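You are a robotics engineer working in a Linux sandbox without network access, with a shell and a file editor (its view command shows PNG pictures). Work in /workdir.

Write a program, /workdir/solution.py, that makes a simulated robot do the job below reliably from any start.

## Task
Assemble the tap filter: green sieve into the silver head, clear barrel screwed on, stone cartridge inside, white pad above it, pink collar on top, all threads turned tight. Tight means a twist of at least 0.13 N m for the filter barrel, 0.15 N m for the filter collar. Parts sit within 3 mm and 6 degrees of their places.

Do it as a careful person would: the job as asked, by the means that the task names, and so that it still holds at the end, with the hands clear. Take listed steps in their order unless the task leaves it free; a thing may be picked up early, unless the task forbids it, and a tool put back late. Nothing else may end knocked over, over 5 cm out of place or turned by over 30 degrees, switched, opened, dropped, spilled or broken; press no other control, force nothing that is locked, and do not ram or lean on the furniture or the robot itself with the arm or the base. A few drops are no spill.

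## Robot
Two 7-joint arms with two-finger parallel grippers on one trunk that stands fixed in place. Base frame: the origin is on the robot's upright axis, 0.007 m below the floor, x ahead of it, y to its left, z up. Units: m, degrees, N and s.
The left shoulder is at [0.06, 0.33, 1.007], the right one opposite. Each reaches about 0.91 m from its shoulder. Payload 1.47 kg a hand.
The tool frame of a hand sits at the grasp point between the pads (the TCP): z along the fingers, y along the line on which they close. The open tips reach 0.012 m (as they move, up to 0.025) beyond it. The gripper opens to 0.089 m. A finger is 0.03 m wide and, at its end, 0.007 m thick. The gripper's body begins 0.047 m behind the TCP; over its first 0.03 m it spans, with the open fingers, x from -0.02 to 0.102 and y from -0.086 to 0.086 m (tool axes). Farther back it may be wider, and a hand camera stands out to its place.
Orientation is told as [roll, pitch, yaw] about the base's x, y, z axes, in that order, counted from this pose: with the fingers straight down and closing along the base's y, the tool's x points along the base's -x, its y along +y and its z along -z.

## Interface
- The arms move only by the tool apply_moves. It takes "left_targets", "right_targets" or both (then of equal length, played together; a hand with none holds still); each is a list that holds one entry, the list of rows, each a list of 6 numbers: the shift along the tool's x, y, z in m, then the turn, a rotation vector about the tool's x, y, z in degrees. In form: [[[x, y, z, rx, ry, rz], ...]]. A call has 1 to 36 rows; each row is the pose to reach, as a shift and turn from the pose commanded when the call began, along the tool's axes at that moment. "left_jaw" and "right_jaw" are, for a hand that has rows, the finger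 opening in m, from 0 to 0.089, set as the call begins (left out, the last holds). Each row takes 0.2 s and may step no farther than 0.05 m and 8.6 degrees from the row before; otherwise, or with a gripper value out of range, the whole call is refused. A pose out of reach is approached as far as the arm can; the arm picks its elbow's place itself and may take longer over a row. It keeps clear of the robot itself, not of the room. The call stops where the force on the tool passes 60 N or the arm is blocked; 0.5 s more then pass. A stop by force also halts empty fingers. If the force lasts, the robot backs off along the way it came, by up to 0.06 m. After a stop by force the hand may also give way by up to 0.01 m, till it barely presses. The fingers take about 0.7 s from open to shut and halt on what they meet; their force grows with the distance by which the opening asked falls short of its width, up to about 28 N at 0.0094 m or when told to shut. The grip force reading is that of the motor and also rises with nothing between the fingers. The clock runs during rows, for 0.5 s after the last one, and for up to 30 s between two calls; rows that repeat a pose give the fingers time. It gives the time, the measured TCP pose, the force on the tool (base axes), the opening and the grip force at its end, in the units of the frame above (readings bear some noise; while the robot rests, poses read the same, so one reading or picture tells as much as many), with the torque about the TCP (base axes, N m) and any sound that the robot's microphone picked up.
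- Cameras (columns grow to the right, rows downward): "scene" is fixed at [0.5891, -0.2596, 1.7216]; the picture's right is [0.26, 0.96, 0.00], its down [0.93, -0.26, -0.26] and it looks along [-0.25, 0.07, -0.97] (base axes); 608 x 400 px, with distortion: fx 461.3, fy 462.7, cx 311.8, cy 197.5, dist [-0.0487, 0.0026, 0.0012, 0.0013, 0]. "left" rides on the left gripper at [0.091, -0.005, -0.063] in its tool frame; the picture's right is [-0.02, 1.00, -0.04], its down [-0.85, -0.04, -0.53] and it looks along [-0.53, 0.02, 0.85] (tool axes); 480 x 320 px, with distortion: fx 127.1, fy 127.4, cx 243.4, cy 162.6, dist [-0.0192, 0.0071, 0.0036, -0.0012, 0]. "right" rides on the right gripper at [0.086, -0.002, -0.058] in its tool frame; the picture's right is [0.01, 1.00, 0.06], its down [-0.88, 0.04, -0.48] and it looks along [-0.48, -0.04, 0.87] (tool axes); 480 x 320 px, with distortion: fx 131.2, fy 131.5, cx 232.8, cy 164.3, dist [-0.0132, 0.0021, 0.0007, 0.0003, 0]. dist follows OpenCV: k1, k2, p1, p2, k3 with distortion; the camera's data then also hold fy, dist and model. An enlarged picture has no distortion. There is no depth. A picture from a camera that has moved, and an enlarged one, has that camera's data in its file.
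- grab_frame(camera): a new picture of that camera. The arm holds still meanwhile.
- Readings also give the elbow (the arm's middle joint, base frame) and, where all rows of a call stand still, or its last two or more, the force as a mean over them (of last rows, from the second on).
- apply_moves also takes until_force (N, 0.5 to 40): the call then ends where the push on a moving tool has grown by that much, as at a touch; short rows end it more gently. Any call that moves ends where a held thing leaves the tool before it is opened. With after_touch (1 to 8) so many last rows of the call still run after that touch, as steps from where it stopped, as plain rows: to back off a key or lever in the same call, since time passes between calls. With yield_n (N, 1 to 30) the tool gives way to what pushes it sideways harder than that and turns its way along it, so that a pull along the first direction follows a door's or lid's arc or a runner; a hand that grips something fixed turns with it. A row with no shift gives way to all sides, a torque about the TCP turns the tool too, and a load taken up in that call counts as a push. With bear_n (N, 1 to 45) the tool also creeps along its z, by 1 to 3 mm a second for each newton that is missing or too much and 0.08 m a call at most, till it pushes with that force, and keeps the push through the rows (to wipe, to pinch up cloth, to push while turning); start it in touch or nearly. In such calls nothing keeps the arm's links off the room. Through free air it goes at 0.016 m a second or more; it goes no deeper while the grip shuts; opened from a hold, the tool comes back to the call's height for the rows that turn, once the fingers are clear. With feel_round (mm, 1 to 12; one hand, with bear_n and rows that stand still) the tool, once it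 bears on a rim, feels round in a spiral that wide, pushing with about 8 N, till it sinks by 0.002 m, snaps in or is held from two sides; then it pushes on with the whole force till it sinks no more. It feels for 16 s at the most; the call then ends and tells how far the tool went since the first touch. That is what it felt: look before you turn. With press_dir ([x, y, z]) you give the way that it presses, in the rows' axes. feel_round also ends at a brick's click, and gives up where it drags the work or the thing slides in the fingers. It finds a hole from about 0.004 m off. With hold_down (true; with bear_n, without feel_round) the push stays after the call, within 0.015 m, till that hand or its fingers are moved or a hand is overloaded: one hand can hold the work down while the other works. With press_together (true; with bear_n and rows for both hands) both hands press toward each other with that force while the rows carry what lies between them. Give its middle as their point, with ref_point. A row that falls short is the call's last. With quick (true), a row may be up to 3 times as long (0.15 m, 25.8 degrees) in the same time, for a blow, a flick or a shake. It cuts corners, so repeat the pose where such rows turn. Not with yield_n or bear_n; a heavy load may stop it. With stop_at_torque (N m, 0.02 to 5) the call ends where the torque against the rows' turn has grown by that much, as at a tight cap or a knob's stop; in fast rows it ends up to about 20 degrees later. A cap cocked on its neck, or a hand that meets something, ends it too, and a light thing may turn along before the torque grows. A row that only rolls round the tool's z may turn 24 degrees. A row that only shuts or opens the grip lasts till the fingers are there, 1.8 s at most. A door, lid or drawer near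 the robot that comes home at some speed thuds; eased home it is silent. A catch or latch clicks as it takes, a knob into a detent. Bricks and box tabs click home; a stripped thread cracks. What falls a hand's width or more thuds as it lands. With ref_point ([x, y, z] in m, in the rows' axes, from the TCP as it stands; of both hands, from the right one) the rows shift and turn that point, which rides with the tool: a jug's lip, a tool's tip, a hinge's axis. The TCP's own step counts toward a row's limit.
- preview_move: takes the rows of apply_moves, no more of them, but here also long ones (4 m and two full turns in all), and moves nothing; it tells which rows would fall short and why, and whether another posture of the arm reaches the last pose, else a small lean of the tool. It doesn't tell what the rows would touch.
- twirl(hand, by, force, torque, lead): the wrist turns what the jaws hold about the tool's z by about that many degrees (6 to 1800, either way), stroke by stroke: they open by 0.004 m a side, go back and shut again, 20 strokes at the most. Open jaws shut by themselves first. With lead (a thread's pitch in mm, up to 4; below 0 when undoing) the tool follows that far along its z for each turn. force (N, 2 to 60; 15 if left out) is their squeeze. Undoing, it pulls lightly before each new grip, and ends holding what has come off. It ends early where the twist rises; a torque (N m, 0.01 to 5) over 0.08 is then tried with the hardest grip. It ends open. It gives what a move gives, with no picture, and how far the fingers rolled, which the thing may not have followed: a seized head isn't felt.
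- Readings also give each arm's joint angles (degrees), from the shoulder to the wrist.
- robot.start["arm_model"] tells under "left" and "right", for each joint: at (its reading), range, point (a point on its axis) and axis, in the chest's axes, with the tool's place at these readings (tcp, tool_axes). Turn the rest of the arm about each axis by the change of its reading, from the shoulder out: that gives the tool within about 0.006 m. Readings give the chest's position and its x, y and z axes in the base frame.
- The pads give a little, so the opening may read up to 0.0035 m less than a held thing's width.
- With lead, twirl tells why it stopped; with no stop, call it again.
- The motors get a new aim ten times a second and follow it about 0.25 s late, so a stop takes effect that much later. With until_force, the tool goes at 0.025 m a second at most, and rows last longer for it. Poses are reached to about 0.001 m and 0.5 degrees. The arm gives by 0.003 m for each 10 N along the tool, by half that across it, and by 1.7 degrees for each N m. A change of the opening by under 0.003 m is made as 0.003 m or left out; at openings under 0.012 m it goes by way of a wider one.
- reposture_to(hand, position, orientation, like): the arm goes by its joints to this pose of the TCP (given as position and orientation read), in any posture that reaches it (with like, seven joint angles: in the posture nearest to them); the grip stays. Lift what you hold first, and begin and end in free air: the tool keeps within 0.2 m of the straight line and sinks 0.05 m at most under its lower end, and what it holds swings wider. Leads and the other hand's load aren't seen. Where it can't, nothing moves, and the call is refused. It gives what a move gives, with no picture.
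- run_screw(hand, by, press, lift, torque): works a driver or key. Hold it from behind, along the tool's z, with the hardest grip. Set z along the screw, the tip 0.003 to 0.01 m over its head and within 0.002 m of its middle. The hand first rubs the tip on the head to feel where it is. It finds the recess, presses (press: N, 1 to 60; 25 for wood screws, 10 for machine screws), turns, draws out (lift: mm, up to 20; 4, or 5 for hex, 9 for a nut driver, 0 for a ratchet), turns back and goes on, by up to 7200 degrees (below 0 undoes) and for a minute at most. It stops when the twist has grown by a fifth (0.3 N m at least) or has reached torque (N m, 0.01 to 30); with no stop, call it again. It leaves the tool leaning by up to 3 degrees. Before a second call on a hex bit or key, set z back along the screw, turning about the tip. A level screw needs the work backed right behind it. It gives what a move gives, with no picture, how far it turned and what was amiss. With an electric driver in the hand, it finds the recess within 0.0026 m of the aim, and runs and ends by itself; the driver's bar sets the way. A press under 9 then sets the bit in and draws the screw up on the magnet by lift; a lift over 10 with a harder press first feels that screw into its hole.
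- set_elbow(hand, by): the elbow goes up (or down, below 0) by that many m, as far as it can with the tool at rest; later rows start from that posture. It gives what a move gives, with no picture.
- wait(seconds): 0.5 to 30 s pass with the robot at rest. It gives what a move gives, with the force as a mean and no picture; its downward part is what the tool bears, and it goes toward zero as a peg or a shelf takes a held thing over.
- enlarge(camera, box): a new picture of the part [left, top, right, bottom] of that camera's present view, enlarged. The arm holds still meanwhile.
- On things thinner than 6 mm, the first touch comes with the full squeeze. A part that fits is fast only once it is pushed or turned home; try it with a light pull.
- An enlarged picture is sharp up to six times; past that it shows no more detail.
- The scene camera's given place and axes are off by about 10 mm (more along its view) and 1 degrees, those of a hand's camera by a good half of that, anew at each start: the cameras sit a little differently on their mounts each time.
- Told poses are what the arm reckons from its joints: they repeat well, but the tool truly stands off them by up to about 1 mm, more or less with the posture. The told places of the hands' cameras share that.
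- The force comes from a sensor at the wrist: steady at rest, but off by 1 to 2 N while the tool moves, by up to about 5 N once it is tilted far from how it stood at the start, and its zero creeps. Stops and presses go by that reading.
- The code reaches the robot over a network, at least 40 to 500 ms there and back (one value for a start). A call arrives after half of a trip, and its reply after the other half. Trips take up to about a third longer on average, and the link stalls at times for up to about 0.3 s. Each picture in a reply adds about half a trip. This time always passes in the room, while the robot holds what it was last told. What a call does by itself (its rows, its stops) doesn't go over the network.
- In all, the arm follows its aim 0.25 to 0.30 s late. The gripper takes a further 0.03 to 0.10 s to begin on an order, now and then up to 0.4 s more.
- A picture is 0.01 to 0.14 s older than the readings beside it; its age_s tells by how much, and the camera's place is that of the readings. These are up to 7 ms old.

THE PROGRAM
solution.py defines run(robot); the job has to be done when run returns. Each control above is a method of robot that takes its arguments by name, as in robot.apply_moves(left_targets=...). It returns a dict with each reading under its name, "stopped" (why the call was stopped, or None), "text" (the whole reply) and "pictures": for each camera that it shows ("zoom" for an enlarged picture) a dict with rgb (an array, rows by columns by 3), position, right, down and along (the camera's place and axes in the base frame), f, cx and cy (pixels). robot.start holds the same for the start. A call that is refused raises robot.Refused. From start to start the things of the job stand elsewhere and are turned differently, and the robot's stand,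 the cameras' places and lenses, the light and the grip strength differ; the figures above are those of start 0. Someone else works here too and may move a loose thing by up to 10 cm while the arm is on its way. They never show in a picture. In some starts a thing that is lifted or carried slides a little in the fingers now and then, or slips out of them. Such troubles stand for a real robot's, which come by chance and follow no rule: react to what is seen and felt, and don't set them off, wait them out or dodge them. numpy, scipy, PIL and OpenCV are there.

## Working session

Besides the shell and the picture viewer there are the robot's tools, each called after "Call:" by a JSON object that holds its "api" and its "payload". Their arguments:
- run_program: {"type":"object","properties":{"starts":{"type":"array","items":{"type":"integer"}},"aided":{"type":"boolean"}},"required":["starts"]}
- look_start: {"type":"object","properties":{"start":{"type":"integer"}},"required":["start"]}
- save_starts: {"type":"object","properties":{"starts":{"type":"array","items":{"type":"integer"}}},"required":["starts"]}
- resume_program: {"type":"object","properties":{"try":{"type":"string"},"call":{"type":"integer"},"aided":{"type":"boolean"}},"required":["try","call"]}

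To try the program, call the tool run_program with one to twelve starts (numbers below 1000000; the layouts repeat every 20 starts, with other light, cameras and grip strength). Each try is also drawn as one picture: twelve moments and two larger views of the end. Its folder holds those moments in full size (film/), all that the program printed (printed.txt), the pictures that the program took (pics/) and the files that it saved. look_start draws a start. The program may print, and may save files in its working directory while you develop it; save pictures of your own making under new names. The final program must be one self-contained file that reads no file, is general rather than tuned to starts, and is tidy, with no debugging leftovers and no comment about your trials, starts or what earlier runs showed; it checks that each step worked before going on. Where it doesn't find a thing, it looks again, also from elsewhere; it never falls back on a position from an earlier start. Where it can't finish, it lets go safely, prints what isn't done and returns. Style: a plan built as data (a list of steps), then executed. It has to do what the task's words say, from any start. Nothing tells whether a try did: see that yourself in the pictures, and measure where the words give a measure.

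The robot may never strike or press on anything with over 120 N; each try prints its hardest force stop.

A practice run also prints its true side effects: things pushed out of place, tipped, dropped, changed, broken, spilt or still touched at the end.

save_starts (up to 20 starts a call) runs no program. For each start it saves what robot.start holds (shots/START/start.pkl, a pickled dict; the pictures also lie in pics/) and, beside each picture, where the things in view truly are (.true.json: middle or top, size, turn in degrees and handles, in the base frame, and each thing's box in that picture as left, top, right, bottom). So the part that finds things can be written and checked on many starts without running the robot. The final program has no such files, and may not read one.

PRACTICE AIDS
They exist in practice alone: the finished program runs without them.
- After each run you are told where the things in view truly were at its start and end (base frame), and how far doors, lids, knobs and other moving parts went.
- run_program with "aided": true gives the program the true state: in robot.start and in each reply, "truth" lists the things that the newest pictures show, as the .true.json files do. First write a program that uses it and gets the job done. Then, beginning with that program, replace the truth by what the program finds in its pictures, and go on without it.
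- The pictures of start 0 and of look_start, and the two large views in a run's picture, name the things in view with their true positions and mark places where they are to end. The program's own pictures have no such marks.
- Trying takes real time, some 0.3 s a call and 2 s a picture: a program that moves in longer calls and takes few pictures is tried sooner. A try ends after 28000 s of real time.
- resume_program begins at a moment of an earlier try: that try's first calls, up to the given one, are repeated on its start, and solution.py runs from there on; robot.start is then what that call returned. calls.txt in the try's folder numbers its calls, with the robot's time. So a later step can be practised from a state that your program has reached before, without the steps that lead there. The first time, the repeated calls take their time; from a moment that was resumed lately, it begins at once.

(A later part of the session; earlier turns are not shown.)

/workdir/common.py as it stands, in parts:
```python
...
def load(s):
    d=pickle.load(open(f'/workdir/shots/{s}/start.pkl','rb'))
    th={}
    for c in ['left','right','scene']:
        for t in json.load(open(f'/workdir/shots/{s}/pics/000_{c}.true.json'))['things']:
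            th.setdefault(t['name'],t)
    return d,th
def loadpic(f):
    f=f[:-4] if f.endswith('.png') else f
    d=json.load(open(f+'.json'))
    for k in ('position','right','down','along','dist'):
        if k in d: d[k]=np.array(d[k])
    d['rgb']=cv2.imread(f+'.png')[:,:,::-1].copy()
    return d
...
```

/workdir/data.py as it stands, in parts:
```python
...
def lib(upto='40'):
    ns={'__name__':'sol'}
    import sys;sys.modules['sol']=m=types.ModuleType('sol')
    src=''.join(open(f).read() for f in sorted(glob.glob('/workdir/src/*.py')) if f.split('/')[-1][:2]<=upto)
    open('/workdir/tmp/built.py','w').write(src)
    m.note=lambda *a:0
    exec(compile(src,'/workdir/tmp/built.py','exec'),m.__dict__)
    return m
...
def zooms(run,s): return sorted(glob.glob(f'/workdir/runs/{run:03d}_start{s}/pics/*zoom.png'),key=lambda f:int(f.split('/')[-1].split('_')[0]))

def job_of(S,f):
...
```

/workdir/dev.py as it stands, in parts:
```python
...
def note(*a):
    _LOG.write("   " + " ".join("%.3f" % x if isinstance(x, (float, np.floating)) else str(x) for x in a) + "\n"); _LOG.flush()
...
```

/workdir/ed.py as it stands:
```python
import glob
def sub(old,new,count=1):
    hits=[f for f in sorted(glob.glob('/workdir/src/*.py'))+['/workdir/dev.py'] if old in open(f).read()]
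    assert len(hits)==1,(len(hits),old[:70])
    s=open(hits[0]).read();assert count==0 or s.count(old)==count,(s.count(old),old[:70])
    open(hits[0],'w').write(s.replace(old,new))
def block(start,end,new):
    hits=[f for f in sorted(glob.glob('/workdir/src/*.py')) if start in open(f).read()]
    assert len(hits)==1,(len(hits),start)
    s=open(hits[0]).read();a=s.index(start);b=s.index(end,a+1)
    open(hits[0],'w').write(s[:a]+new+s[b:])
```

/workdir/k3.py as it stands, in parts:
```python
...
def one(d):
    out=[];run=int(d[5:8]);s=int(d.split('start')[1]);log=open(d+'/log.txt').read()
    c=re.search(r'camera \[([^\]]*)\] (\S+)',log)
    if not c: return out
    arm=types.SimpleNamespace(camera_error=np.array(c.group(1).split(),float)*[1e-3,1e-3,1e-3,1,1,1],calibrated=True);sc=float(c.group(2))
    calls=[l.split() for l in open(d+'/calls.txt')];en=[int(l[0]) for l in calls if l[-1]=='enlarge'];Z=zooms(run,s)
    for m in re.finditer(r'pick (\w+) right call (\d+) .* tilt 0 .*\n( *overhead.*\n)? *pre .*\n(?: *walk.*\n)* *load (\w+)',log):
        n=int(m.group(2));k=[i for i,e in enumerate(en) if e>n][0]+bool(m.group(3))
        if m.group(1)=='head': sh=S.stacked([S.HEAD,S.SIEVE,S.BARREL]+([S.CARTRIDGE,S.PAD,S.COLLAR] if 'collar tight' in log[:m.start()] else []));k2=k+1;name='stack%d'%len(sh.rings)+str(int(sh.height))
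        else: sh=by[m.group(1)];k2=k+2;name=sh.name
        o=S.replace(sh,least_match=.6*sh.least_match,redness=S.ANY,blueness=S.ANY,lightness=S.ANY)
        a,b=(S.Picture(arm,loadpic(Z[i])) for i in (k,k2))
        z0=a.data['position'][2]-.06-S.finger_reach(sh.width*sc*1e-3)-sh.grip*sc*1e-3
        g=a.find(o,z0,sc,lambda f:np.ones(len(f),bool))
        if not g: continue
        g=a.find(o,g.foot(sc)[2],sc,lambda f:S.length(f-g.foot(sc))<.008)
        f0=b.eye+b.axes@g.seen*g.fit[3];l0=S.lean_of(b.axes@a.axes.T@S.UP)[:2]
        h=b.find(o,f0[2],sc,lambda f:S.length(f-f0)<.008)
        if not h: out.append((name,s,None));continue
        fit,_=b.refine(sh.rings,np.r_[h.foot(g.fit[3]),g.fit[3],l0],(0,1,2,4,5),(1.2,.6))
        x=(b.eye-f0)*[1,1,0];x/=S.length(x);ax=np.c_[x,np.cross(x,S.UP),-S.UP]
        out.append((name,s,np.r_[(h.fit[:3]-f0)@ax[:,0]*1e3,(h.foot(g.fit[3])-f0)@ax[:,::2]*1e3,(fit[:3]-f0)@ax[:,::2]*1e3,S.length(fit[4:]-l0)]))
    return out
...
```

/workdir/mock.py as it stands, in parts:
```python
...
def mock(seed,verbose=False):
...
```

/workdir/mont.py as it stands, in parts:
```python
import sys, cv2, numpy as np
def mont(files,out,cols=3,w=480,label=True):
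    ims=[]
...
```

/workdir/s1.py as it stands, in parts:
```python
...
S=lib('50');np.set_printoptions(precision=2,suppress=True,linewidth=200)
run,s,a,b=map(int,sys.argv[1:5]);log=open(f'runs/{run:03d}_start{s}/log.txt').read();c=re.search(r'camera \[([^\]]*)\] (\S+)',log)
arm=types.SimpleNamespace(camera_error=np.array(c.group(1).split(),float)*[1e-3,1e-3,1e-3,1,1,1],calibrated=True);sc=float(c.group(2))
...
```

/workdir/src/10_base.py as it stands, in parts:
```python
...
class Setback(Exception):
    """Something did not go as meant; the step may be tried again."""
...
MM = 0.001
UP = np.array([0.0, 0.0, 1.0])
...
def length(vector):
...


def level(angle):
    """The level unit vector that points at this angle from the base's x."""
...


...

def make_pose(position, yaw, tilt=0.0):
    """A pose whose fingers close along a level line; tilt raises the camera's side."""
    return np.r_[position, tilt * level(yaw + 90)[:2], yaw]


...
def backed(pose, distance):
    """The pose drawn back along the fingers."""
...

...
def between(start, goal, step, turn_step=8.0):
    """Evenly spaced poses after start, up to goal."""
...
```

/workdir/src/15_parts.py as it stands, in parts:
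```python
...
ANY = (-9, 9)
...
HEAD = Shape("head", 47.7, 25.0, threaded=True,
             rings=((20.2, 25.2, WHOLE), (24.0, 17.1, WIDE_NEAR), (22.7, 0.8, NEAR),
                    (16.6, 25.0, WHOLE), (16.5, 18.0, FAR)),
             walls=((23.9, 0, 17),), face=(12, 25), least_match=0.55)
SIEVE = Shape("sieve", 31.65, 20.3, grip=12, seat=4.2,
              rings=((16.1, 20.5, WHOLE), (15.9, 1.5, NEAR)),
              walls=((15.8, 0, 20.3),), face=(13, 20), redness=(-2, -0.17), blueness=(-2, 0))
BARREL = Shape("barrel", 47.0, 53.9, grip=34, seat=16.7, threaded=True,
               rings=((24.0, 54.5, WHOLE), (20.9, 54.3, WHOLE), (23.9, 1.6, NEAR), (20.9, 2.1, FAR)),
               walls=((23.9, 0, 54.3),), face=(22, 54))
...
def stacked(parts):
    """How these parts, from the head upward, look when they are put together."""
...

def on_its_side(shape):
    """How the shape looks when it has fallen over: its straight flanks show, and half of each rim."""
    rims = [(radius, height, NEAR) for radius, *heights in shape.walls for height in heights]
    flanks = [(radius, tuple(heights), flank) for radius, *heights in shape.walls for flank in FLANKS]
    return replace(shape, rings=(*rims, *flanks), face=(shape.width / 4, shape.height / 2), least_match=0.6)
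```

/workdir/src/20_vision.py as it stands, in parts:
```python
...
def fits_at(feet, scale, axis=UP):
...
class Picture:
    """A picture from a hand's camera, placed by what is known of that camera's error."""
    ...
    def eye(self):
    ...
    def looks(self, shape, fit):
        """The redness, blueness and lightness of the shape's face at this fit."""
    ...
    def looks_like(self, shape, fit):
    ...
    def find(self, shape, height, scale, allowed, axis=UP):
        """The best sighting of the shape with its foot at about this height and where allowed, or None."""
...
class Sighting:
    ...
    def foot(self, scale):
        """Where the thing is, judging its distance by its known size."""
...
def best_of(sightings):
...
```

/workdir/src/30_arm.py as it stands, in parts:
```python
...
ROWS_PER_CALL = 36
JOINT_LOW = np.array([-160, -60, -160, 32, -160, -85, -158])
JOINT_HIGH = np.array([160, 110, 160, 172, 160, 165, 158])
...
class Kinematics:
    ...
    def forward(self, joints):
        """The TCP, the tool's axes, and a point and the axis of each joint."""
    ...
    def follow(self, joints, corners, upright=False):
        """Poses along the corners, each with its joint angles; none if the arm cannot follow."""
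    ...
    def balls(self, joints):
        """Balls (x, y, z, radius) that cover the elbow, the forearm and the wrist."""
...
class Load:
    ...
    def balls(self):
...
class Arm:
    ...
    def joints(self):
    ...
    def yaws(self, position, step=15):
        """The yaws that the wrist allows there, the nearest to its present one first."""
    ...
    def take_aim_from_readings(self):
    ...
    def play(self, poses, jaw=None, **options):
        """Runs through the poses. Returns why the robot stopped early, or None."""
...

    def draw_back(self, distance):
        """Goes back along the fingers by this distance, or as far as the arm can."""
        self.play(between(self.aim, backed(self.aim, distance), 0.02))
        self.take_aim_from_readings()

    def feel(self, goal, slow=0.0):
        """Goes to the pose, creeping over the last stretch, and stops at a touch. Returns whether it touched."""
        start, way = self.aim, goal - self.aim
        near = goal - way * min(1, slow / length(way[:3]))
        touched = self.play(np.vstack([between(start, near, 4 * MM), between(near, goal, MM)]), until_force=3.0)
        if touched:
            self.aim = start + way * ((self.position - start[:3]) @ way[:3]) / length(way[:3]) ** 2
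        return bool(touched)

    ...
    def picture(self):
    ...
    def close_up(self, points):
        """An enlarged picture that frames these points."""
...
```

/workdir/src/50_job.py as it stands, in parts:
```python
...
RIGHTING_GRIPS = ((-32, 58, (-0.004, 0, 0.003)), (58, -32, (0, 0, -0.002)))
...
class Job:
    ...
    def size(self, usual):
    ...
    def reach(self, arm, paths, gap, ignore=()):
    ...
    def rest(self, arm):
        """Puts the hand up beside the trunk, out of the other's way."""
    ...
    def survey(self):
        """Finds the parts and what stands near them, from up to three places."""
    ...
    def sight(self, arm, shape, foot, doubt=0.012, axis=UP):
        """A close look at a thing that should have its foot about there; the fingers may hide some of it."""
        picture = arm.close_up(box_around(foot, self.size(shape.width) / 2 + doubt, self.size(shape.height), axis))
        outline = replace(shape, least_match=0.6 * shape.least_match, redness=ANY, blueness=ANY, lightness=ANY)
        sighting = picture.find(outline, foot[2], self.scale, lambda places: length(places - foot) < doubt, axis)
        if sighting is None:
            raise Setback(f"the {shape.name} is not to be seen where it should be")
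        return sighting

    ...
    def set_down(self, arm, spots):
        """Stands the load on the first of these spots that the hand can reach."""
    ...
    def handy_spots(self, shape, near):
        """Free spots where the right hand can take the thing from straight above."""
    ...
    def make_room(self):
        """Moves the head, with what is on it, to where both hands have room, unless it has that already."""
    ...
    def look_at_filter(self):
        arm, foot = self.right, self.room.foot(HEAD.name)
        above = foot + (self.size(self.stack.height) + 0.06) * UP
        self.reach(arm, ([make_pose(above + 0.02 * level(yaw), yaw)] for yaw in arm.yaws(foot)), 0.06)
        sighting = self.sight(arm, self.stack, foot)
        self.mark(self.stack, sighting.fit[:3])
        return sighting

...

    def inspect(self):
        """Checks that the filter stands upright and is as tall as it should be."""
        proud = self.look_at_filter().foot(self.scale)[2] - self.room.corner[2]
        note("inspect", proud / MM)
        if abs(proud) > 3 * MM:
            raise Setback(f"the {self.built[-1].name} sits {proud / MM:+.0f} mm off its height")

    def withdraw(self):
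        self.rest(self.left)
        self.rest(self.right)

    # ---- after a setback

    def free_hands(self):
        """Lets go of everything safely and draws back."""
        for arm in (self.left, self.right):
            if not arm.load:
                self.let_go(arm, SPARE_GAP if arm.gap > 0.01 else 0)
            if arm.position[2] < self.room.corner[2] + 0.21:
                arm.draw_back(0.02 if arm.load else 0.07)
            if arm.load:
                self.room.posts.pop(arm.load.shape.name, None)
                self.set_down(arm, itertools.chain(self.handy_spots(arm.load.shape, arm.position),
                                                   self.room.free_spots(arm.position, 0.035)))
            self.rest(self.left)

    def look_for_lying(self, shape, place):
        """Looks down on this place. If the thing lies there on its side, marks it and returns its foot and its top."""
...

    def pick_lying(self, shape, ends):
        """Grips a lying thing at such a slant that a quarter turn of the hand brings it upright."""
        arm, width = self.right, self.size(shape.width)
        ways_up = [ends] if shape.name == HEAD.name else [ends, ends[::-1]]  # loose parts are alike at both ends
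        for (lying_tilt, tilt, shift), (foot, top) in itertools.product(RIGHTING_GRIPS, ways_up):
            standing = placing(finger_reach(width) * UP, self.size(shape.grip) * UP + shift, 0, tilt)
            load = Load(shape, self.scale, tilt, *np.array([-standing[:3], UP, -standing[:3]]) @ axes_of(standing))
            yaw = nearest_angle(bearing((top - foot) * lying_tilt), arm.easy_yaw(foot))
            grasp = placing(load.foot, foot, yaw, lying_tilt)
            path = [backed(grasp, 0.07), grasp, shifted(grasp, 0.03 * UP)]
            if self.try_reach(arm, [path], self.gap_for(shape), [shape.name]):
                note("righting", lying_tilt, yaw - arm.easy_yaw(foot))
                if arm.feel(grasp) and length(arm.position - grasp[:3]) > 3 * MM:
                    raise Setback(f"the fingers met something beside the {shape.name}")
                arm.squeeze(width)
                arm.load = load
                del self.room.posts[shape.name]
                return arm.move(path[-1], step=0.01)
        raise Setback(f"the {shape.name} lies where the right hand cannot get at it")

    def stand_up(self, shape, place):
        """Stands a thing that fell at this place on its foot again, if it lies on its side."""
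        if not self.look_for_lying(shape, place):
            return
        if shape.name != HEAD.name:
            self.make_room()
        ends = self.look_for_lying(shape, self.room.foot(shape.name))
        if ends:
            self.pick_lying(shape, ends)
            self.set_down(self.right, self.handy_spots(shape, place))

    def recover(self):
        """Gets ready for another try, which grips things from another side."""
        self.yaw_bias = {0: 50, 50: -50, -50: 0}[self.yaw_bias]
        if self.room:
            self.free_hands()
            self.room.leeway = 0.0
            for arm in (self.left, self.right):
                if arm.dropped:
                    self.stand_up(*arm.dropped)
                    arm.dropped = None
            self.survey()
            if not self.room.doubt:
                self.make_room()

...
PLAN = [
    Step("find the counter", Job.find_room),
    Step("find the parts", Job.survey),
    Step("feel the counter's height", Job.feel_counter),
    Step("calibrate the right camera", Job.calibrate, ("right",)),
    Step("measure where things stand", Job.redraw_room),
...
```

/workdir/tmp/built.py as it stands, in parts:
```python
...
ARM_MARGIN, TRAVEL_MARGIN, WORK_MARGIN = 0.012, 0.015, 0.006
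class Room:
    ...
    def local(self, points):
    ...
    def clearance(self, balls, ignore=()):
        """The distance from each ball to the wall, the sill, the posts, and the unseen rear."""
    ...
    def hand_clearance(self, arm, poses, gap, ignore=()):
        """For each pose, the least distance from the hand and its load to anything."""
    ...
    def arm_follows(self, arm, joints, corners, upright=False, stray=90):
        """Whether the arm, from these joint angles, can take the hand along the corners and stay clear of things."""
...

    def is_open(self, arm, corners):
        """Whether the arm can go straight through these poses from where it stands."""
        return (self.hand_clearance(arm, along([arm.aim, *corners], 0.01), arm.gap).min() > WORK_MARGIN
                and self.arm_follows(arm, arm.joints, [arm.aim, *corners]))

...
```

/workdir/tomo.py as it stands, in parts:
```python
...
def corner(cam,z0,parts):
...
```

View /workdir/tmp/m.png

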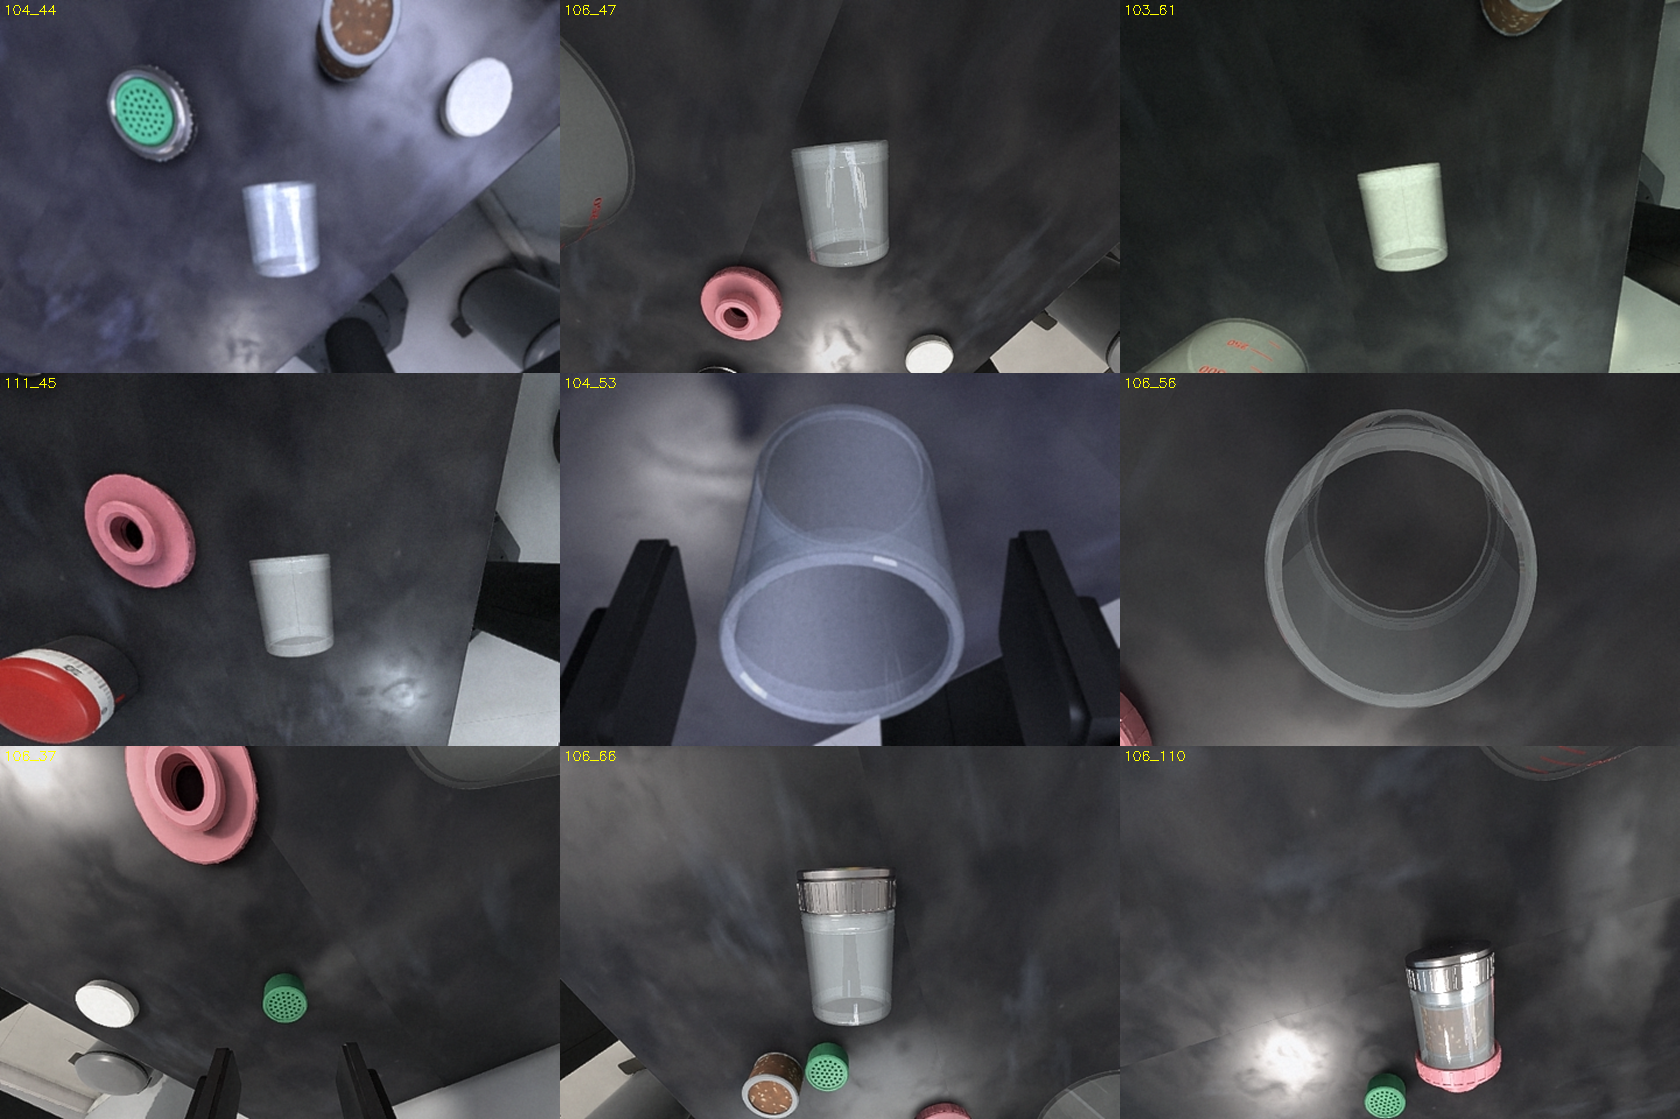

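```bash
cd /workdir && ls runs/046_start106 && cat > y2.py <<'EOF'
import pickle
from data import *
np.set_printoptions(suppress=True,precision=3,linewidth=200)
S=lib('50')
j=job_of(S,sorted(glob.glob('runs/046_start106/state*.pkl'))[0])
_,PL=pickle.load(open('runs/046_start106/plays.pkl','rb'))
k=[i for i,p in enumerate(PL) if np.abs(p[1]-[9,59,2,74,58,88,-136]).max()<3][0]
print(j.room.corner,j.room.heading,j.room.cooker)
for side,q0,a,poses,q1 in PL[k:k+8]:
    arm=getattr(j,side);tr=arm.model.follow(q0,[a,*poses])
    print(side,q0.round(),len(poses),poses[-1],'\n   pred',tr and tr[-1][1].round(),'got',q1.round())
    b=arm.model.balls(q1);c=j.room.clearance(b);print('   tcp',arm.model.forward(q1)[0],'clear',c.min().round(3),c.argmin(),j.room.local(b[[1,3,5],:3]).round(2).tolist())
EOF
python3 y2.py
```

```text
calls.txt
film
film.png
log.txt
pics
plays.pkl
printed.txt
solution.py
state656.pkl
state696.pkl
state736.pkl
[ 0.547 -0.406  0.741] 13.5 [0.64  0.245 0.   ]
right [   9.   59.    2.   74.   58.   88. -136.] 3 [  0.568  -0.021   0.791  58.078  35.369 301.341] 
   pred [   9.   59.    3.   74.   58.   88. -137.] got [   9.   59.    3.   74.   58.   88. -136.]
   tcp [ 0.568 -0.02   0.792] clear 0.026 5 [[-0.18, 0.21, 0.37], [-0.07, 0.16, 0.38], [0.06, 0.16, 0.26]]
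left [-20. -37. -17. 129. -10.  86.  12.] 3 [  0.272   0.542   1.081   0.     -0.    225.   ] 
   pred [-20. -37. -17. 129. -10.  87.  12.] got [-20. -37. -17. 129. -10.  86.  12.]
   tcp [0.273 0.541 1.081] clear 0.444 8 [[-0.45, 0.87, 0.52], [-0.37, 0.87, 0.6], [-0.2, 0.93, 0.59]]
right [   9.   59.    3.   74.   58.   88. -136.] 3 [  0.568  -0.021   0.791  58.078  35.369 301.341] 
   pred [   9.   59.    3.   74.   58.   88. -137.] got [   9.   59.    3.   74.   58.   88. -136.]
   tcp [ 0.568 -0.02   0.792] clear 0.026 5 [[-0.18, 0.21, 0.37], [-0.07, 0.16, 0.38], [0.06, 0.16, 0.26]]
right [   9.   59.    3.   74.   58.   88. -136.] 4 [  0.601  -0.076   0.817  58.078  35.369 301.341] 
   pred [   4.   62.    1.   65.   55.   96. -133.] got [   4.   62.    2.   65.   55.   96. -133.]
   tcp [ 0.595 -0.065  0.817] clear -0.021 5 [[-0.17, 0.18, 0.36], [-0.07, 0.13, 0.38], [0.07, 0.11, 0.27]]
left [-20. -37. -17. 129. -10.  86.  12.] 3 [  0.272   0.542   1.081   0.     -0.    225.   ] 
   pred [-20. -37. -17. 129. -10.  87.  12.] got [-20. -37. -17. 129. -10.  86.  12.]
   tcp [0.273 0.542 1.081] clear 0.443 8 [[-0.45, 0.87, 0.52], [-0.37, 0.87, 0.6], [-0.2, 0.93, 0.59]]
right [   5.   61.    2.   67.   54.   94. -133.] 3 [  0.594  -0.069   0.81   55.694  35.639 301.597] 
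   pred [   5.   61.    2.   66.   54.   94. -133.] got [   5.   61.    2.   67.   54.   94. -133.]
   tcp [ 0.592 -0.07   0.808] clear -0.017 5 [[-0.17, 0.19, 0.36], [-0.07, 0.13, 0.38], [0.07, 0.11, 0.27]]
right [   5.   61.    2.   66.   54.   95. -133.] 9 [  0.582  -0.034   0.881   0.      0.    305.302] 
   pred [  45.   31.  -19.   91.   11.   60. -103.] got [  43.   31.  -17.   91.   10.   60. -102.]
   tcp [ 0.583 -0.036  0.881] clear 0.171 2 [[-0.29, 0.31, 0.49], [-0.18, 0.3, 0.52], [-0.03, 0.33, 0.43]]
right [  43.   31.  -17.   91.   10.   60. -102.] 2 [  0.586  -0.075   0.881   0.      0.    301.777] 
   pred [  41.   28.  -19.   96.   10.   58. -102.] got [  43.   28.  -20.   96.   11.   58. -103.]
   tcp [ 0.587 -0.076  0.881] clear 0.161 2 [[-0.3, 0.3, 0.5], [-0.19, 0.28, 0.53], [-0.04, 0.3, 0.43]]
```

```bash
cd /workdir && cat > y3.py <<'EOF'
import pickle,re,sys
from data import *
from dataclasses import replace
S=lib('50');MM=S.MM;ims=[]
for d in sorted(glob.glob('runs/044_start*'))+['runs/046_start106','runs/040_start89','runs/046_start103']:
    L=open(d+'/log.txt').read();m=re.search(r'## call (\d+).*check the barrel',L);n=re.search(r'## call (\d+).*put the cartridge',L)
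    if not m or not n: continue
    calls=[l.split() for l in open(d+'/calls.txt') if l[0].isdigit()]
    z=sum(c[3]=='enlarge' and int(c[0])<=int(n[1]) for c in calls)
    f=zooms(int(d[5:8]),int(d.split('start')[1]))[z-1]
    c=re.findall(r'camera \[(.*?)\] (\S+)',L)
    if not c: continue
    e=np.array(c[0][0].split(),float)*[1e-3,1e-3,1e-3,1,1,1];sc=float(c[0][1])
    p=S.Picture(types.SimpleNamespace(camera_error=e,calibrated=True),loadpic(f))
    st=S.stacked([S.HEAD,S.SIEVE,S.BARREL])
    z0=p.data['position'][2]-0.06-0.06-st.height*MM*sc
    a=p.find(st,z0,sc,lambda f:S.length(f[:,:2]-p.eye[:2])<0.1);foot=a.foot(sc)
    sv=p.find(replace(S.SIEVE,least_match=0.1,redness=S.ANY,blueness=S.ANY,rings=S.SIEVE.rings[:1]),foot[2]+4.2*MM*sc,sc,lambda f:S.length(f-foot)<0.008)
    fit=np.r_[foot+4.2*MM*sc*S.UP,sc,0,0]
    lie=S.best_of(p.find(replace(S.on_its_side(st),least_match=0.1),foot[2]+0.0235*sc,sc,lambda f:S.length(f-foot)<0.13,S.level(a)) for a in range(0,360,8))
    print(d[5:],'stack %.2f'%a.score,'lying',lie and round(lie.score,2),'sieve',sv and ('%.2f'%sv.score,((sv.fit[:3]-foot)/MM).round(1),'%.2f'%(sv.fit[3]/sc)),np.round(p.looks(S.SIEVE,fit),2))
    ims.append(f)
import os
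for i,f in enumerate(ims[-6:]): cv2.imwrite(f'tmp/i{i}.png',cv2.imread(f))
os.system('python3 mont.py tmp/m.png 3 420 '+' '.join(f'tmp/i{i}.png' for i in range(6)))
EOF
python3 y3.py
```

```text
044_start102 stack 1.14 lying 0.53 sieve ('1.03', array([ 0.4, -1.1,  3.9]), '1.01') [-0.36 -0.22  0.28]
044_start103 stack 1.04 lying 0.6 sieve ('1.11', array([-0.8, -0.2,  4.1]), '0.98') [-0.47 -0.29  0.7 ]
044_start104 stack 0.92 lying 0.47 sieve ('0.96', array([-0.6, -1.1,  4. ]), '1.00') [-0.46 -0.25  0.73]
044_start106 stack 1.01 lying 0.57 sieve ('1.11', array([-1. , -0. ,  4.1]), '0.98') [-0.33 -0.15  0.42]
044_start107 stack 0.82 lying 0.44 sieve ('1.04', array([-0.4,  0.7,  3.7]), '0.99') [-0.31 -0.27  0.5 ]
044_start108 stack 0.98 lying 0.58 sieve ('1.39', array([-0.6, -0.3,  4.4]), '0.99') [-0.56 -0.35  0.34]
044_start113 stack 1.12 lying 0.49 sieve ('1.15', array([-0.7,  0.3,  4.3]), '0.99') [-0.48 -0.36  0.71]
044_start118 stack 1.17 lying 0.56 sieve ('1.19', array([-0.4,  0. ,  4.1]), '1.00') [-0.48 -0.3   0.43]
044_start119 stack 1.09 lying 0.58 sieve ('1.30', array([-0.7, -0.1,  4.1]), '0.98') [-0.49 -0.28  0.26]
044_start120 stack 1.24 lying 0.54 sieve ('1.06', array([-1. ,  0.1,  4.2]), '0.98') [-0.46 -0.35  0.68]
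046_start106 stack 1.01 lying 0.53 sieve ('1.09', array([-0.6, -0.1,  4.1]), '1.14') [-0.02 -0.03  0.51]
046_start103 stack 1.29 lying 0.53 sieve ('1.16', array([-0.7, -0. ,  4.1]), '0.99') [-0.4  -0.27  0.67]
```

View /workdir/tmp/m.png

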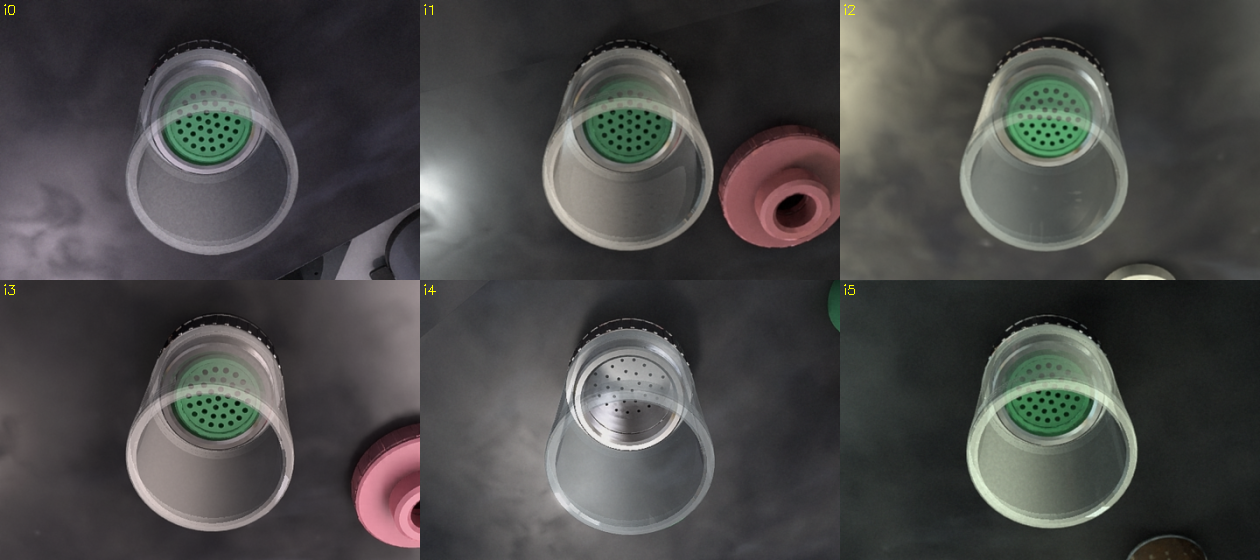

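```bash
cd /workdir && python3 - <<'EOF'
from ed import *
sub('''def on_its_side(shape):''','''def outline_of(shape, least_match):
    """The shape, to be known by its edges alone."""
    return replace(shape, least_match=least_match, redness=ANY, blueness=ANY, lightness=ANY)


def on_its_side(shape):''')
sub('''replace(shape, rings=(*rims, *flanks), face=(shape.width / 4, shape.height / 2), least_match=0.6)''','''replace(outline_of(shape, 0.65), rings=(*rims, *flanks))''')
sub('''replace(shape, least_match=0.6 * shape.least_match, redness=ANY, blueness=ANY, lightness=ANY)''','''outline_of(shape, 0.6 * shape.least_match)''')
sub('''    def pick_lying(self, shape, ends):
        """Grips a lying thing at such a slant that a quarter turn of the hand brings it upright."""
''','''    def pick_lying(self, shape, ways_up):
        """Grips a lying thing at such a slant that a quarter turn brings it upright, in one of these ways (foot, top)."""
''')
sub('''        ways_up = [ends] if shape.name == HEAD.name else [ends, ends[::-1]]  # loose parts are alike at both ends
''','')
block('''        if shape.name != HEAD.name:
            self.make_room()''','''    def recover(self):''','''        loose = shape.name != HEAD.name
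        if loose:
            self.make_room()
        ends = self.look_for_lying(shape, self.room.foot(shape.name))
        if ends:
            # A loose part looks alike at both ends; its foot is likely the end that is nearer to where it came down.
            likely = sorted(ends, key=lambda end: length(end - place))
            self.pick_lying(shape, [likely, likely[::-1]] if loose else [ends])
            self.set_down(self.right, self.handy_spots(shape, place))

''')
sub('''    def is_open(self, arm, corners):''','''    def way_back(self, arm, distance):
        """The poses, straight back along the fingers and up to that far, for which the arm has reach and room."""
        least = min(WORK_MARGIN, self.hand_clearance(arm, arm.aim, arm.gap)[0] - 2 * MM)

        def is_free(pose):
            return self.hand_clearance(arm, pose, arm.gap)[0] > least and self.arm_follows(arm, arm.joints, [arm.aim, pose])
        return list(itertools.takewhile(is_free, between(arm.aim, backed(arm.aim, distance), 0.01)))

    def is_open(self, arm, corners):''')
block('''    def draw_back(self, distance):''','''    def feel(self, goal''','')
sub('''                arm.draw_back(0.02 if arm.load else 0.07)
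''','''                arm.play(self.room.way_back(arm, 0.02 if arm.load else 0.07))
                arm.take_aim_from_readings()
''')
block('''    def inspect(self):''','''    def withdraw(self):''','''    def inspect(self):
        """Checks that the filter stands upright and is as tall as it should be."""
        sighting = self.look_at_filter()
        foot = sighting.foot(self.scale)
        proud = foot[2] - self.room.corner[2]
        note("inspect", proud / MM)
        if abs(proud) > 3 * MM:
            raise Setback(f"the {self.built[-1].name} sits {proud / MM:+.0f} mm off its height")
        sieve = fits_at([foot + self.size(SIEVE.seat) * UP], self.scale)[0]
        if self.built[-1] is BARREL and not sighting.picture.looks_like(SIEVE, sieve):
            raise Setback("the sieve is no longer to be seen in the head")

''')
sub('''        self.reach(arm, ([make_pose(above + 0.02 * level(yaw), yaw)] for yaw in arm.yaws(foot)), 0.06)''',
'''        yaws = sorted(arm.yaws(foot), key=lambda yaw: abs(yaw - arm.aim[5] - self.yaw_bias))
        self.reach(arm, ([make_pose(above + 0.02 * level(yaw), yaw)] for yaw in yaws), 0.06)''')
EOF
cat m5.py; ls runs/046_start103/*.pkl
```

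```text
from mock import *
import collections
S.TRIES_PER_STEP=1
ro=S.Room.route;LAST=[]
def r(room,arm,path,gap):
    c=ro(room,arm,path,gap)
    if c is None:
        out=[]
        for corners in room.ways(arm.aim,path[0]):
            poses=S.along([arm.aim,*corners],.01);h=room.hand_clearance(arm,poses,gap)
            if h.min()<min(.015,h[0]-.002,h[-1]-.002): out.append('hand');continue
            q=arm.joints;res='ok'
            for p in S.along([arm.aim]*6+[*corners,*path],.04,12):
                q2=arm.model.solve(q-np.clip(q,-10,10)*S.UPPER_ARM,p,True)
                if q2 is None: res='noik';break
                if abs(q2-q).max()>35: res='jump%d'%(abs(q2-q).argmax()+1);break
                if not S.within_limits(q2): res='lim%d'%(np.argmax((q2<S.JOINT_LOW)|(q2>S.JOINT_HIGH))+1);break
                cl=room.clearance(arm.model.balls(q2))
                if cl.min()<S.ARM_MARGIN: res='arm%d'%cl.argmin();break
                q=q2
            out.append(res);ql=q
        LAST[:]=(arm.side,'from',arm.aim,arm.joints.round(),'to',path[0],arm.model.upright_posture(path[0]).round(),dict(collections.Counter(out)),locals().get('ql',np.zeros(1)).round())
    return c
S.Room.route=r
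for s in sys.argv[1:]: print(line(int(s))[2]);print('  ',*LAST)
runs/046_start103/plays.pkl
runs/046_start103/state226.pkl
runs/046_start103/state636.pkl
runs/046_start103/state690.pkl
runs/046_start103/state744.pkl
```

```bash
cd /workdir && python3 - <<'EOF'
from ed import *
sub('for (lying_tilt, tilt, shift), (foot, top) in itertools.product(RIGHTING_GRIPS, ways_up):','for (foot, top), (lying_tilt, tilt, shift) in itertools.product(ways_up, RIGHTING_GRIPS):')
from data import *
np.set_printoptions(suppress=True,precision=3,linewidth=200)
S=lib('50');j=job_of(S,'runs/046_start103/state226.pkl');r=j.room;a=j.right
print(a.aim,r.local(a.position),a.joints.round(),a.gap,a.load)
for k,v in r.posts.items(): print(k,r.local(r.foot(k))[:2],v[2:])
print(r.hand_clearance(a,a.aim,a.gap),r.hand_clearance(a,a.aim,0.04),r.clearance(a.model.balls(a.joints)).min())
EOF
sed -n '/INJECTED barrel/,/call 226/p' runs/046_start103/log.txt | cut -c1-150; sed -n 205,227p runs/046_start103/calls.txt | tr '\n' ';'
```

```text
[  0.377  -0.006   1.097  -0.393 -44.998 179.5  ] [-0.    0.5   0.34] [ 57.   5.  14. 102. 131. -66. -90.] 0.0199 None
timer [0.28  0.486] [0.032 0.058]
jug [0.312 0.357] [0.062 0.148]
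collar [0.102 0.488] [0.027 0.026]
cartridge [0.074 0.156] [0.02  0.033]
pad [0.133 0.424] [0.019 0.011]
head [0.177 0.62 ] [0.023 0.025]
barrel [0.155 0.21 ] [0.023 0.053]
handle 320 [0.38  0.301] [0.013 0.148]
spout 320 [0.266 0.395] [0.013 0.148]
[0.295] [0.296] 0.12844767920662198
   SETBACK call 168 zoom 59 INJECTED barrel < screw_on bring_over _t _topple _si2
   lying barrel 1.406 [0.   0.04 0.02] 88.000
   lying barrel 1.654 [-0.   -0.    0.02] 88.000
   righting -32 82.056
   walk right 18 [ 18.  23.   6. 112. -34.  65. -43.]
   walked [  3.  28.   1. 161.   0. -67.  -0.] [-0.1  -0.   -0.03]
   AFTER barrel 0
   TRUE hea[0. 0. 0.] t0 sie[ 1.  0. -0.] t0
   walk right 12 [  3.  24.   1. 171.   1. -72.  -0.]
   walked [  37.   -6.   -1.  104.  159.  -59. -137.] [ 0.35 -0.02 -0.13]
   SETBACK call 226 zoom 70 the right hand finds no free way < take lift rest reach _si2
205 317.1 s reposture_to;206 318.3 s reposture_to;207 319.4 s reposture_to;208 320.5 s reposture_to;209 321.7 s reposture_to;210 323.0 s reposture_to;211 324.6 s reposture_to;212 326.2 s reposture_to;213 327.5 s reposture_to;214 328.7 s reposture_to;215 329.9 s reposture_to;216 330.1 s enlarge;217 330.3 s enlarge;218 330.5 s enlarge;219 348.7 s apply_moves;220 348.9 s enlarge;221 349.1 s enlarge;222 349.4 s enlarge;223 350.6 s apply_moves;224 350.8 s enlarge;225 351.1 s enlarge;226 351.4 s enlarge;227 382.2 s apply_moves;
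```

```bash
cd /workdir && python3 - <<'EOF'
import pickle,glob,numpy as np
for side in ('left','right'):
    out=[]
    for f in sorted(glob.glob('runs/04[0134]_*/plays.pkl')):
        _,PL=pickle.load(open(f,'rb'));q=np.array([p[4] for p in PL[4:] if p[0]==side])
        if len(q): out.append((int(q[:,5].min()),int(np.abs(q[:,4]).max()),f.split('/')[1][9:]))
    print(side,sorted(out)[:8], 'j5',sorted(o[1] for o in out)[-6:])
EOF
sed -i 's/32, -160, -85, -158/32, -160, 15, -158/' src/30_arm.py; (python3 mock.py 0 20; python3 mock.py 40 70) 2>&1 | cut -c1-150 | awk 'NR<=3 || /etback|Not|rror/'
```

```text
left [(8, 75, '82'), (12, 101, '94'), (12, 103, '101'), (13, 64, '120'), (17, 90, '109'), (17, 110, '117'), (18, 108, '91'), (20, 87, '92')] j5 [103, 106, 108, 110, 126, 127]
right [(-27, 43, '113'), (2, 79, '97'), (11, 19, '90'), (13, 86, '117'), (17, 27, '101'), (19, 25, '81'), (20, 60, '99'), (21, 37, '96')] j5 [59, 60, 68, 76, 79, 86]
multiprocessing.pool.RemoteTraceback: 
"""
Traceback (most recent call last):
AttributeError: 'types.SimpleNamespace' object has no attribute 'picture'
AttributeError: 'types.SimpleNamespace' object has no attribute 'picture'
AttributeError: 'types.SimpleNamespace' object has no attribute 'picture'
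AttributeError: 'types.SimpleNamespace' object has no attribute 'picture'
```

```bash
cd /workdir && cat mock.py
```

```text
"""kinematic dry run of the plan: python3 mock.py first last [v]"""
import os;os.environ["OMP_NUM_THREADS"]=os.environ["OPENBLAS_NUM_THREADS"]="1"
from data import *
import sys,pickle,time,io,contextlib,traceback
from scipy.spatial.transform import Rotation
S=lib('50');np.set_printoptions(precision=3,suppress=True,linewidth=200)
NAMES=[p.name for p in S.PARTS]
def layout(L):
    T={}
    for f in glob.glob(f'shots/{L}/pics/*.true.json')+glob.glob(f'shots/{L+20}/pics/*.true.json'):
        for t in json.load(open(f))['things']: T[t['name'].split()[-1]]=t
    for f in glob.glob(f'runs/022_start{L+40}/truth0.json'): T.update(json.load(open(f)))
    r=room_of(S,L,ROOMS[str(L)][3])
    uv={k:r.local(np.array(T[k]['centre']))[:2] for k in NAMES+['jug','timer'] if k in T}
    h=T['jug']['yaw']-r.heading if 'jug' in T else 0
    uv['jug']=uv['jug']-.015*S.level(h)[:2] if 'jug' in T else np.array([.42,.33]);uv.setdefault('timer',np.array([.38,.49]))
    return uv,T['head']['size'][0]/.0477,h
LAY=[layout(L) for L in range(20)]
COOK={6:(.644,.26),7:(.588,.255),0:(.604,.197),1:(.546,.19),2:(.632,.162),3:(.58,.2),4:(.637,.167),5:(.573,.247),8:(.618,.203),9:(.633,.203),10:(.616,.22),11:(.573,.217),12:(.635,.13),13:(.635,.226),14:(.583,.178),15:(.547,.194),16:(.621,.135),17:(.64,.173),18:(.639,.272),19:(.668,.243)}
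def scene(seed):
    rng=np.random.default_rng(seed);L=seed%20;r=room_of(S,L,ROOMS[str(L)][3]);uv,scale,h=LAY[L];uv=dict(uv)
    if seed>=40:
        for _ in range(1000):
            uv,_,h=LAY[rng.integers(20)];uv=dict(uv);ps=[uv[n]+rng.normal(0,.01,2) for n in NAMES];ps=[np.maximum(ps[i],[.025,.045]) for i in rng.permutation(6)];uv.update(zip(NAMES,ps))
            w=r.world(np.c_[ps,np.zeros(6)])
            d=np.minimum(*[S.length(w-[.06,y,1.007]) for y in(.33,-.33)])
            if d.max()<0.9 and min(S.length(a-b) for i,a in enumerate(ps) for b in ps[:i])>.053 and S.length(np.array(ps)-uv['jug']-.015*S.level(h)[:2]).min()>.1: break
        scale=rng.uniform(.9,1.04)
    return r,{k:r.world([*v,0]) for k,v in uv.items()},scale,h+r.heading,rng
def mock(seed,verbose=False):
    room,W,scale,handle,rng=scene(seed)
    start=pickle.load(open(f'shots/{seed%20}/start.pkl','rb'))
    robot=types.SimpleNamespace(start=start,Refused=KeyError);job=S.Job(robot);ev=[]
    def put(a,pose,q):
        R=a.readings;R[a.side+'_position']=pose[:3].copy();R[a.side+'_joint angles']=q
        R[a.side+'_orientation']=Rotation.from_matrix(S.axes_of(pose)@S.FINGERS_DOWN).as_euler('xyz',degrees=True);a.aim=pose
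    def play(a,poses,jaw=None,**o):
        if jaw is not None: a.readings[a.side+'_finger_gap']=min(jaw,.089)
        poses=np.array(poses)
        for p in list(poses[::3])+[poses[-1]]:
            q=a.model.solve(a.joints,p,rounds=30)
            if q is None or q[3]<26: ev.append('short@'+traceback.extract_stack()[-3].name);a.aim=poses[-1];return None
            put(a,p,q)
    S.Arm.play=play
    def reposture(a,pose,q=None): job.hops=getattr(job,"hops",0)+1;put(a,pose,a.model.upright_posture(pose) if q is None else q)
    S.Arm.reposture=reposture
    S.Arm.squeeze=S.Arm.pinch=lambda a,w:a.set_jaw(w)
    def feel(a,goal,slow=0):
        by=traceback.extract_stack()[-2].name
        if by=='feel_height': goal=S.shifted(goal,(.03 if slow>.03 else .006)*S.UP)
        if by=='screw_on': goal=S.shifted(goal,.006*S.UP)
        if by=='set_down': W[a.load.shape.name]=np.r_[(goal[:3]+S.axes_of(goal)@a.load.foot)[:2]+rng.normal(0,.001,2),room.corner[2]]
        a.play(S.between(a.aim,goal,.01));return by in('feel_height','screw_on','set_down')
    S.Arm.feel=feel
    def find_room(j):
        j.left.reposture(S.make_pose([0.36,0.42,1.08],240));j.right.reposture(S.make_pose([0.42,-0.12,1.09],200,45))
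        j.room=S.Room(room.corner.copy(),room.heading);j.scale=scale;j.rest(j.left)
        j.overview=types.SimpleNamespace(counter_corner=lambda *a:None,light_bodies=lambda f,r:1-S.length(f-room.world([*COOK[seed%20],0])))
    pic=types.SimpleNamespace(light_bars=lambda L:0.3*(S.length((L[:,-1]-W["jug"]-0.095*S.level(handle))[:,:2])<.009))
    S.Arm.close_up=lambda a,p:pic
    S.Job.recognise=lambda j,pics,shapes,al:{s.name:W[s.name] for s in shapes} if pics else {}
    S.Job.sight=lambda j,a,sh,foot,d=0:types.SimpleNamespace(fit=np.r_[W[sh.name],scale,0,0],foot=lambda s:W[sh.name])
    S.solve_camera=lambda ss,h:(np.zeros(6),scale,ss[0].fit[:3])
    S.Job.check_load=lambda j:None
    S.Job.twist=lambda j,h,t:(ev.append('h%.0f'%((h.foot[2]-room.corner[2])*1e3)),j.right.move(h.leaning(j.right.load.pose(h.foot,h.stroke[0]-rng.uniform(10,70)))))
    if not hasattr(S,'_co'): S._co=S.Job.close_on
    def co(j,a,sh,above,grasp):
        t=round(grasp[3:5]@S.level(grasp[5]+90)[:2])
        if t or a.side=='left': ev.append('%s:%s%d'%(sh.name[:3],a.side[0],t))
        S._co(j,a,sh,above,grasp)
    S.Job.close_on=co
    t0=time.process_time();find_room(job);bad=None
    for step in S.PLAN[1:]:
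        out=io.StringIO()
        with contextlib.redirect_stdout(out): ok=S.carry_out(job,step)
        if out.getvalue(): ev.append('SB[%s]x%d'%(out.getvalue().split('\n')[0][24:],out.getvalue().count('\n')))
        if not ok: bad=step;break
    return job,W,ev,bad,time.process_time()-t0
S.TRIES_PER_STEP=2;S._head_seen=lambda j:0
def line(seed):
    job,W,ev,bad,t=mock(seed)
    return bad,any('SB' in e or 'short' in e for e in ev) or t>25,'%d %s %.0fs hops %d work%s %s'%(seed,'FAIL' if bad else "ok",t,job.hops,job.room.local(W['head'])[:2].round(2),' '.join(ev))
def line2(seed):
    b,a,l=line(seed);return bool(b),a,l
if __name__=='__main__':
    import multiprocessing as mp
    seeds=range(int(sys.argv[1]),int(sys.argv[2])) if ',' not in sys.argv[1] else [int(x) for x in sys.argv[1].split(',') if x]
    with mp.Pool(2) as P: R=P.map(line2,seeds,1)
    for b,a,l in R:
        if a or 'v' in sys.argv: print(l)
    print('failed',sum(b for b,_,_ in R),'of',len(R))
```

```bash
cd /workdir && sed -i 's/foot=lambda s:W\[sh.name\])/foot=lambda s:W[sh.name],picture=types.SimpleNamespace(looks_like=lambda *a:True))/' mock.py && sed -i 's/32, -160, 15, -158/32, -160, 5, -158/' src/30_arm.py; (python3 mock.py 0 20; python3 mock.py 40 100) 2>&1 | cut -c1-170
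```

```text
failed 0 of 20
failed 0 of 60
```

```bash
cd /workdir && cat > m11.py <<'EOF'
from mock import *
import copy,collections
FULL=list(S.PLAN)
def trial(seed):
    S.PLAN[:]=FULL[:6]
    job,W,ev,bad,t=mock(seed);rng=np.random.default_rng(seed);out=[];W0=dict(W)
    for part in (S.SIEVE,S.CARTRIDGE,S.BARREL,'stack'):
        j=copy.deepcopy(job);W.update(W0)
        if part=='stack':
            j.built=[S.HEAD,S.SIEVE,S.BARREL];part=j.stack;j.room.posts.pop('sieve');j.room.posts.pop('barrel')
        j.room.posts.pop(part.name)
        for _ in range(100):
            c=W['head']+rng.uniform(0,.8)*(W[part.name]-W['head'])+np.r_[rng.normal(0,.03,2),0]
            if j.room.clearance(np.r_[c,0])>j.size(max(part.width,part.height))/2 and j.room.local(c)[0]>.02: break
        a=rng.uniform(0,360);foot=c-S.level(a)*j.size(part.height)/2+j.size(part.width)/2*S.UP
        pic=j.right.close_up(None);pic.find_lying=lambda *x:types.SimpleNamespace(fit=S.fits_at([foot],1,S.level(a))[0],score=1)
        try: j.stand_up(part,c);j.survey();j.rest(j.right);out.append('ok')
        except S.Setback as e: out.append(str(e)+' '+traceback.extract_tb(e.__traceback__)[2].name);print(seed,out[-1],j.room.local(c)[:2].round(2),round((a-j.room.heading)%360),'near %.3f'%j.room.clearance(np.r_[c,0]))
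    return out
import multiprocessing as mp
with mp.Pool(2) as P: R=P.map(trial,range(int(sys.argv[1]),int(sys.argv[2])),1)
print(collections.Counter(x for r in R for x in r))
EOF
python3 m11.py 0 20 2>&1 | cut -c1-200 | tail -40
```

```text
0 the sieve lies where the right hand cannot get at it pick_lying [0.15 0.17] 339 near 0.000
0 the cartridge lies where the right hand cannot get at it pick_lying [0.22 0.28] 14 near 0.000
3 the sieve lies where the right hand cannot get at it pick_lying [0.11 0.61] 210 near 0.000
3 the cartridge lies where the right hand cannot get at it pick_lying [0.17 0.53] 58 near 0.000
3 the head lies where the right hand cannot get at it pick_lying [0.16 0.6 ] 345 near 0.000
4 the sieve lies where the right hand cannot get at it pick_lying [0.07 0.45] 27 near 0.000
5 the cartridge lies where the right hand cannot get at it pick_lying [0.14 0.47] 233 near 0.000
6 the barrel lies where the right hand cannot get at it pick_lying [0.18 0.49] 293 near 0.000
10 the cartridge lies where the right hand cannot get at it pick_lying [0.2 0.4] 302 near 0.000
10 the head lies where the right hand cannot get at it pick_lying [0.21 0.48] 312 near 0.000
11 the sieve lies where the right hand cannot get at it pick_lying [0.19 0.35] 23 near 0.000
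11 the barrel lies where the right hand cannot get at it pick_lying [0.16 0.38] 5 near 0.000
16 the sieve lies where the right hand cannot get at it pick_lying [0.13 0.31] 113 near 0.000
16 the cartridge lies where the right hand cannot get at it pick_lying [0.09 0.2 ] 276 near 0.000
16 the head lies where the right hand cannot get at it pick_lying [0.09 0.33] 332 near 0.000
18 the sieve lies where the right hand cannot get at it pick_lying [0.15 0.41] 18 near 0.000
1 the sieve lies where the right hand cannot get at it pick_lying [0.2  0.25] 309 near 0.000
1 the cartridge lies where the right hand cannot get at it pick_lying [0.14 0.33] 16 near 0.000
1 the head lies where the right hand cannot get at it pick_lying [0.17 0.26] 314 near 0.000
2 the cartridge lies where the right hand cannot get at it pick_lying [0.18 0.37] 20 near 0.000
2 the head lies where the right hand cannot get at it pick_lying [0.14 0.37] 138 near 0.000
7 the head lies where the right hand cannot get at it pick_lying [0.2  0.51] 5 near 0.000
8 the sieve lies where the right hand cannot get at it pick_lying [0.12 0.31] 293 near 0.000
9 the cartridge lies where the right hand cannot get at it pick_lying [0.14 0.44] 110 near 0.000
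12 the head lies where the right hand cannot get at it pick_lying [0.19 0.48] 21 near 0.000
13 the sieve lies where the right hand cannot get at it pick_lying [0.16 0.33] 212 near 0.000
13 the cartridge lies where the right hand cannot get at it pick_lying [0.11 0.35] 149 near 0.000
13 the barrel lies where the right hand cannot get at it pick_lying [0.07 0.37] 34 near 0.000
15 the sieve lies where the right hand cannot get at it pick_lying [0.12 0.57] 198 near 0.000
15 the head lies where the right hand cannot get at it pick_lying [0.09 0.24] 25 near 0.000
17 the sieve lies where the right hand cannot get at it pick_lying [0.2  0.13] 146 near 0.000
17 the cartridge lies where the right hand cannot get at it pick_lying [0.12 0.34] 313 near 0.000
17 the barrel lies where the right hand cannot get at it pick_lying [0.15 0.21] 344 near 0.000
Counter({'ok': 47, 'the sieve lies where the right hand cannot get at it pick_lying': 11, 'the cartridge lies where the right hand cannot get at it pick_lying': 10, 'the head lies where the right hand
```

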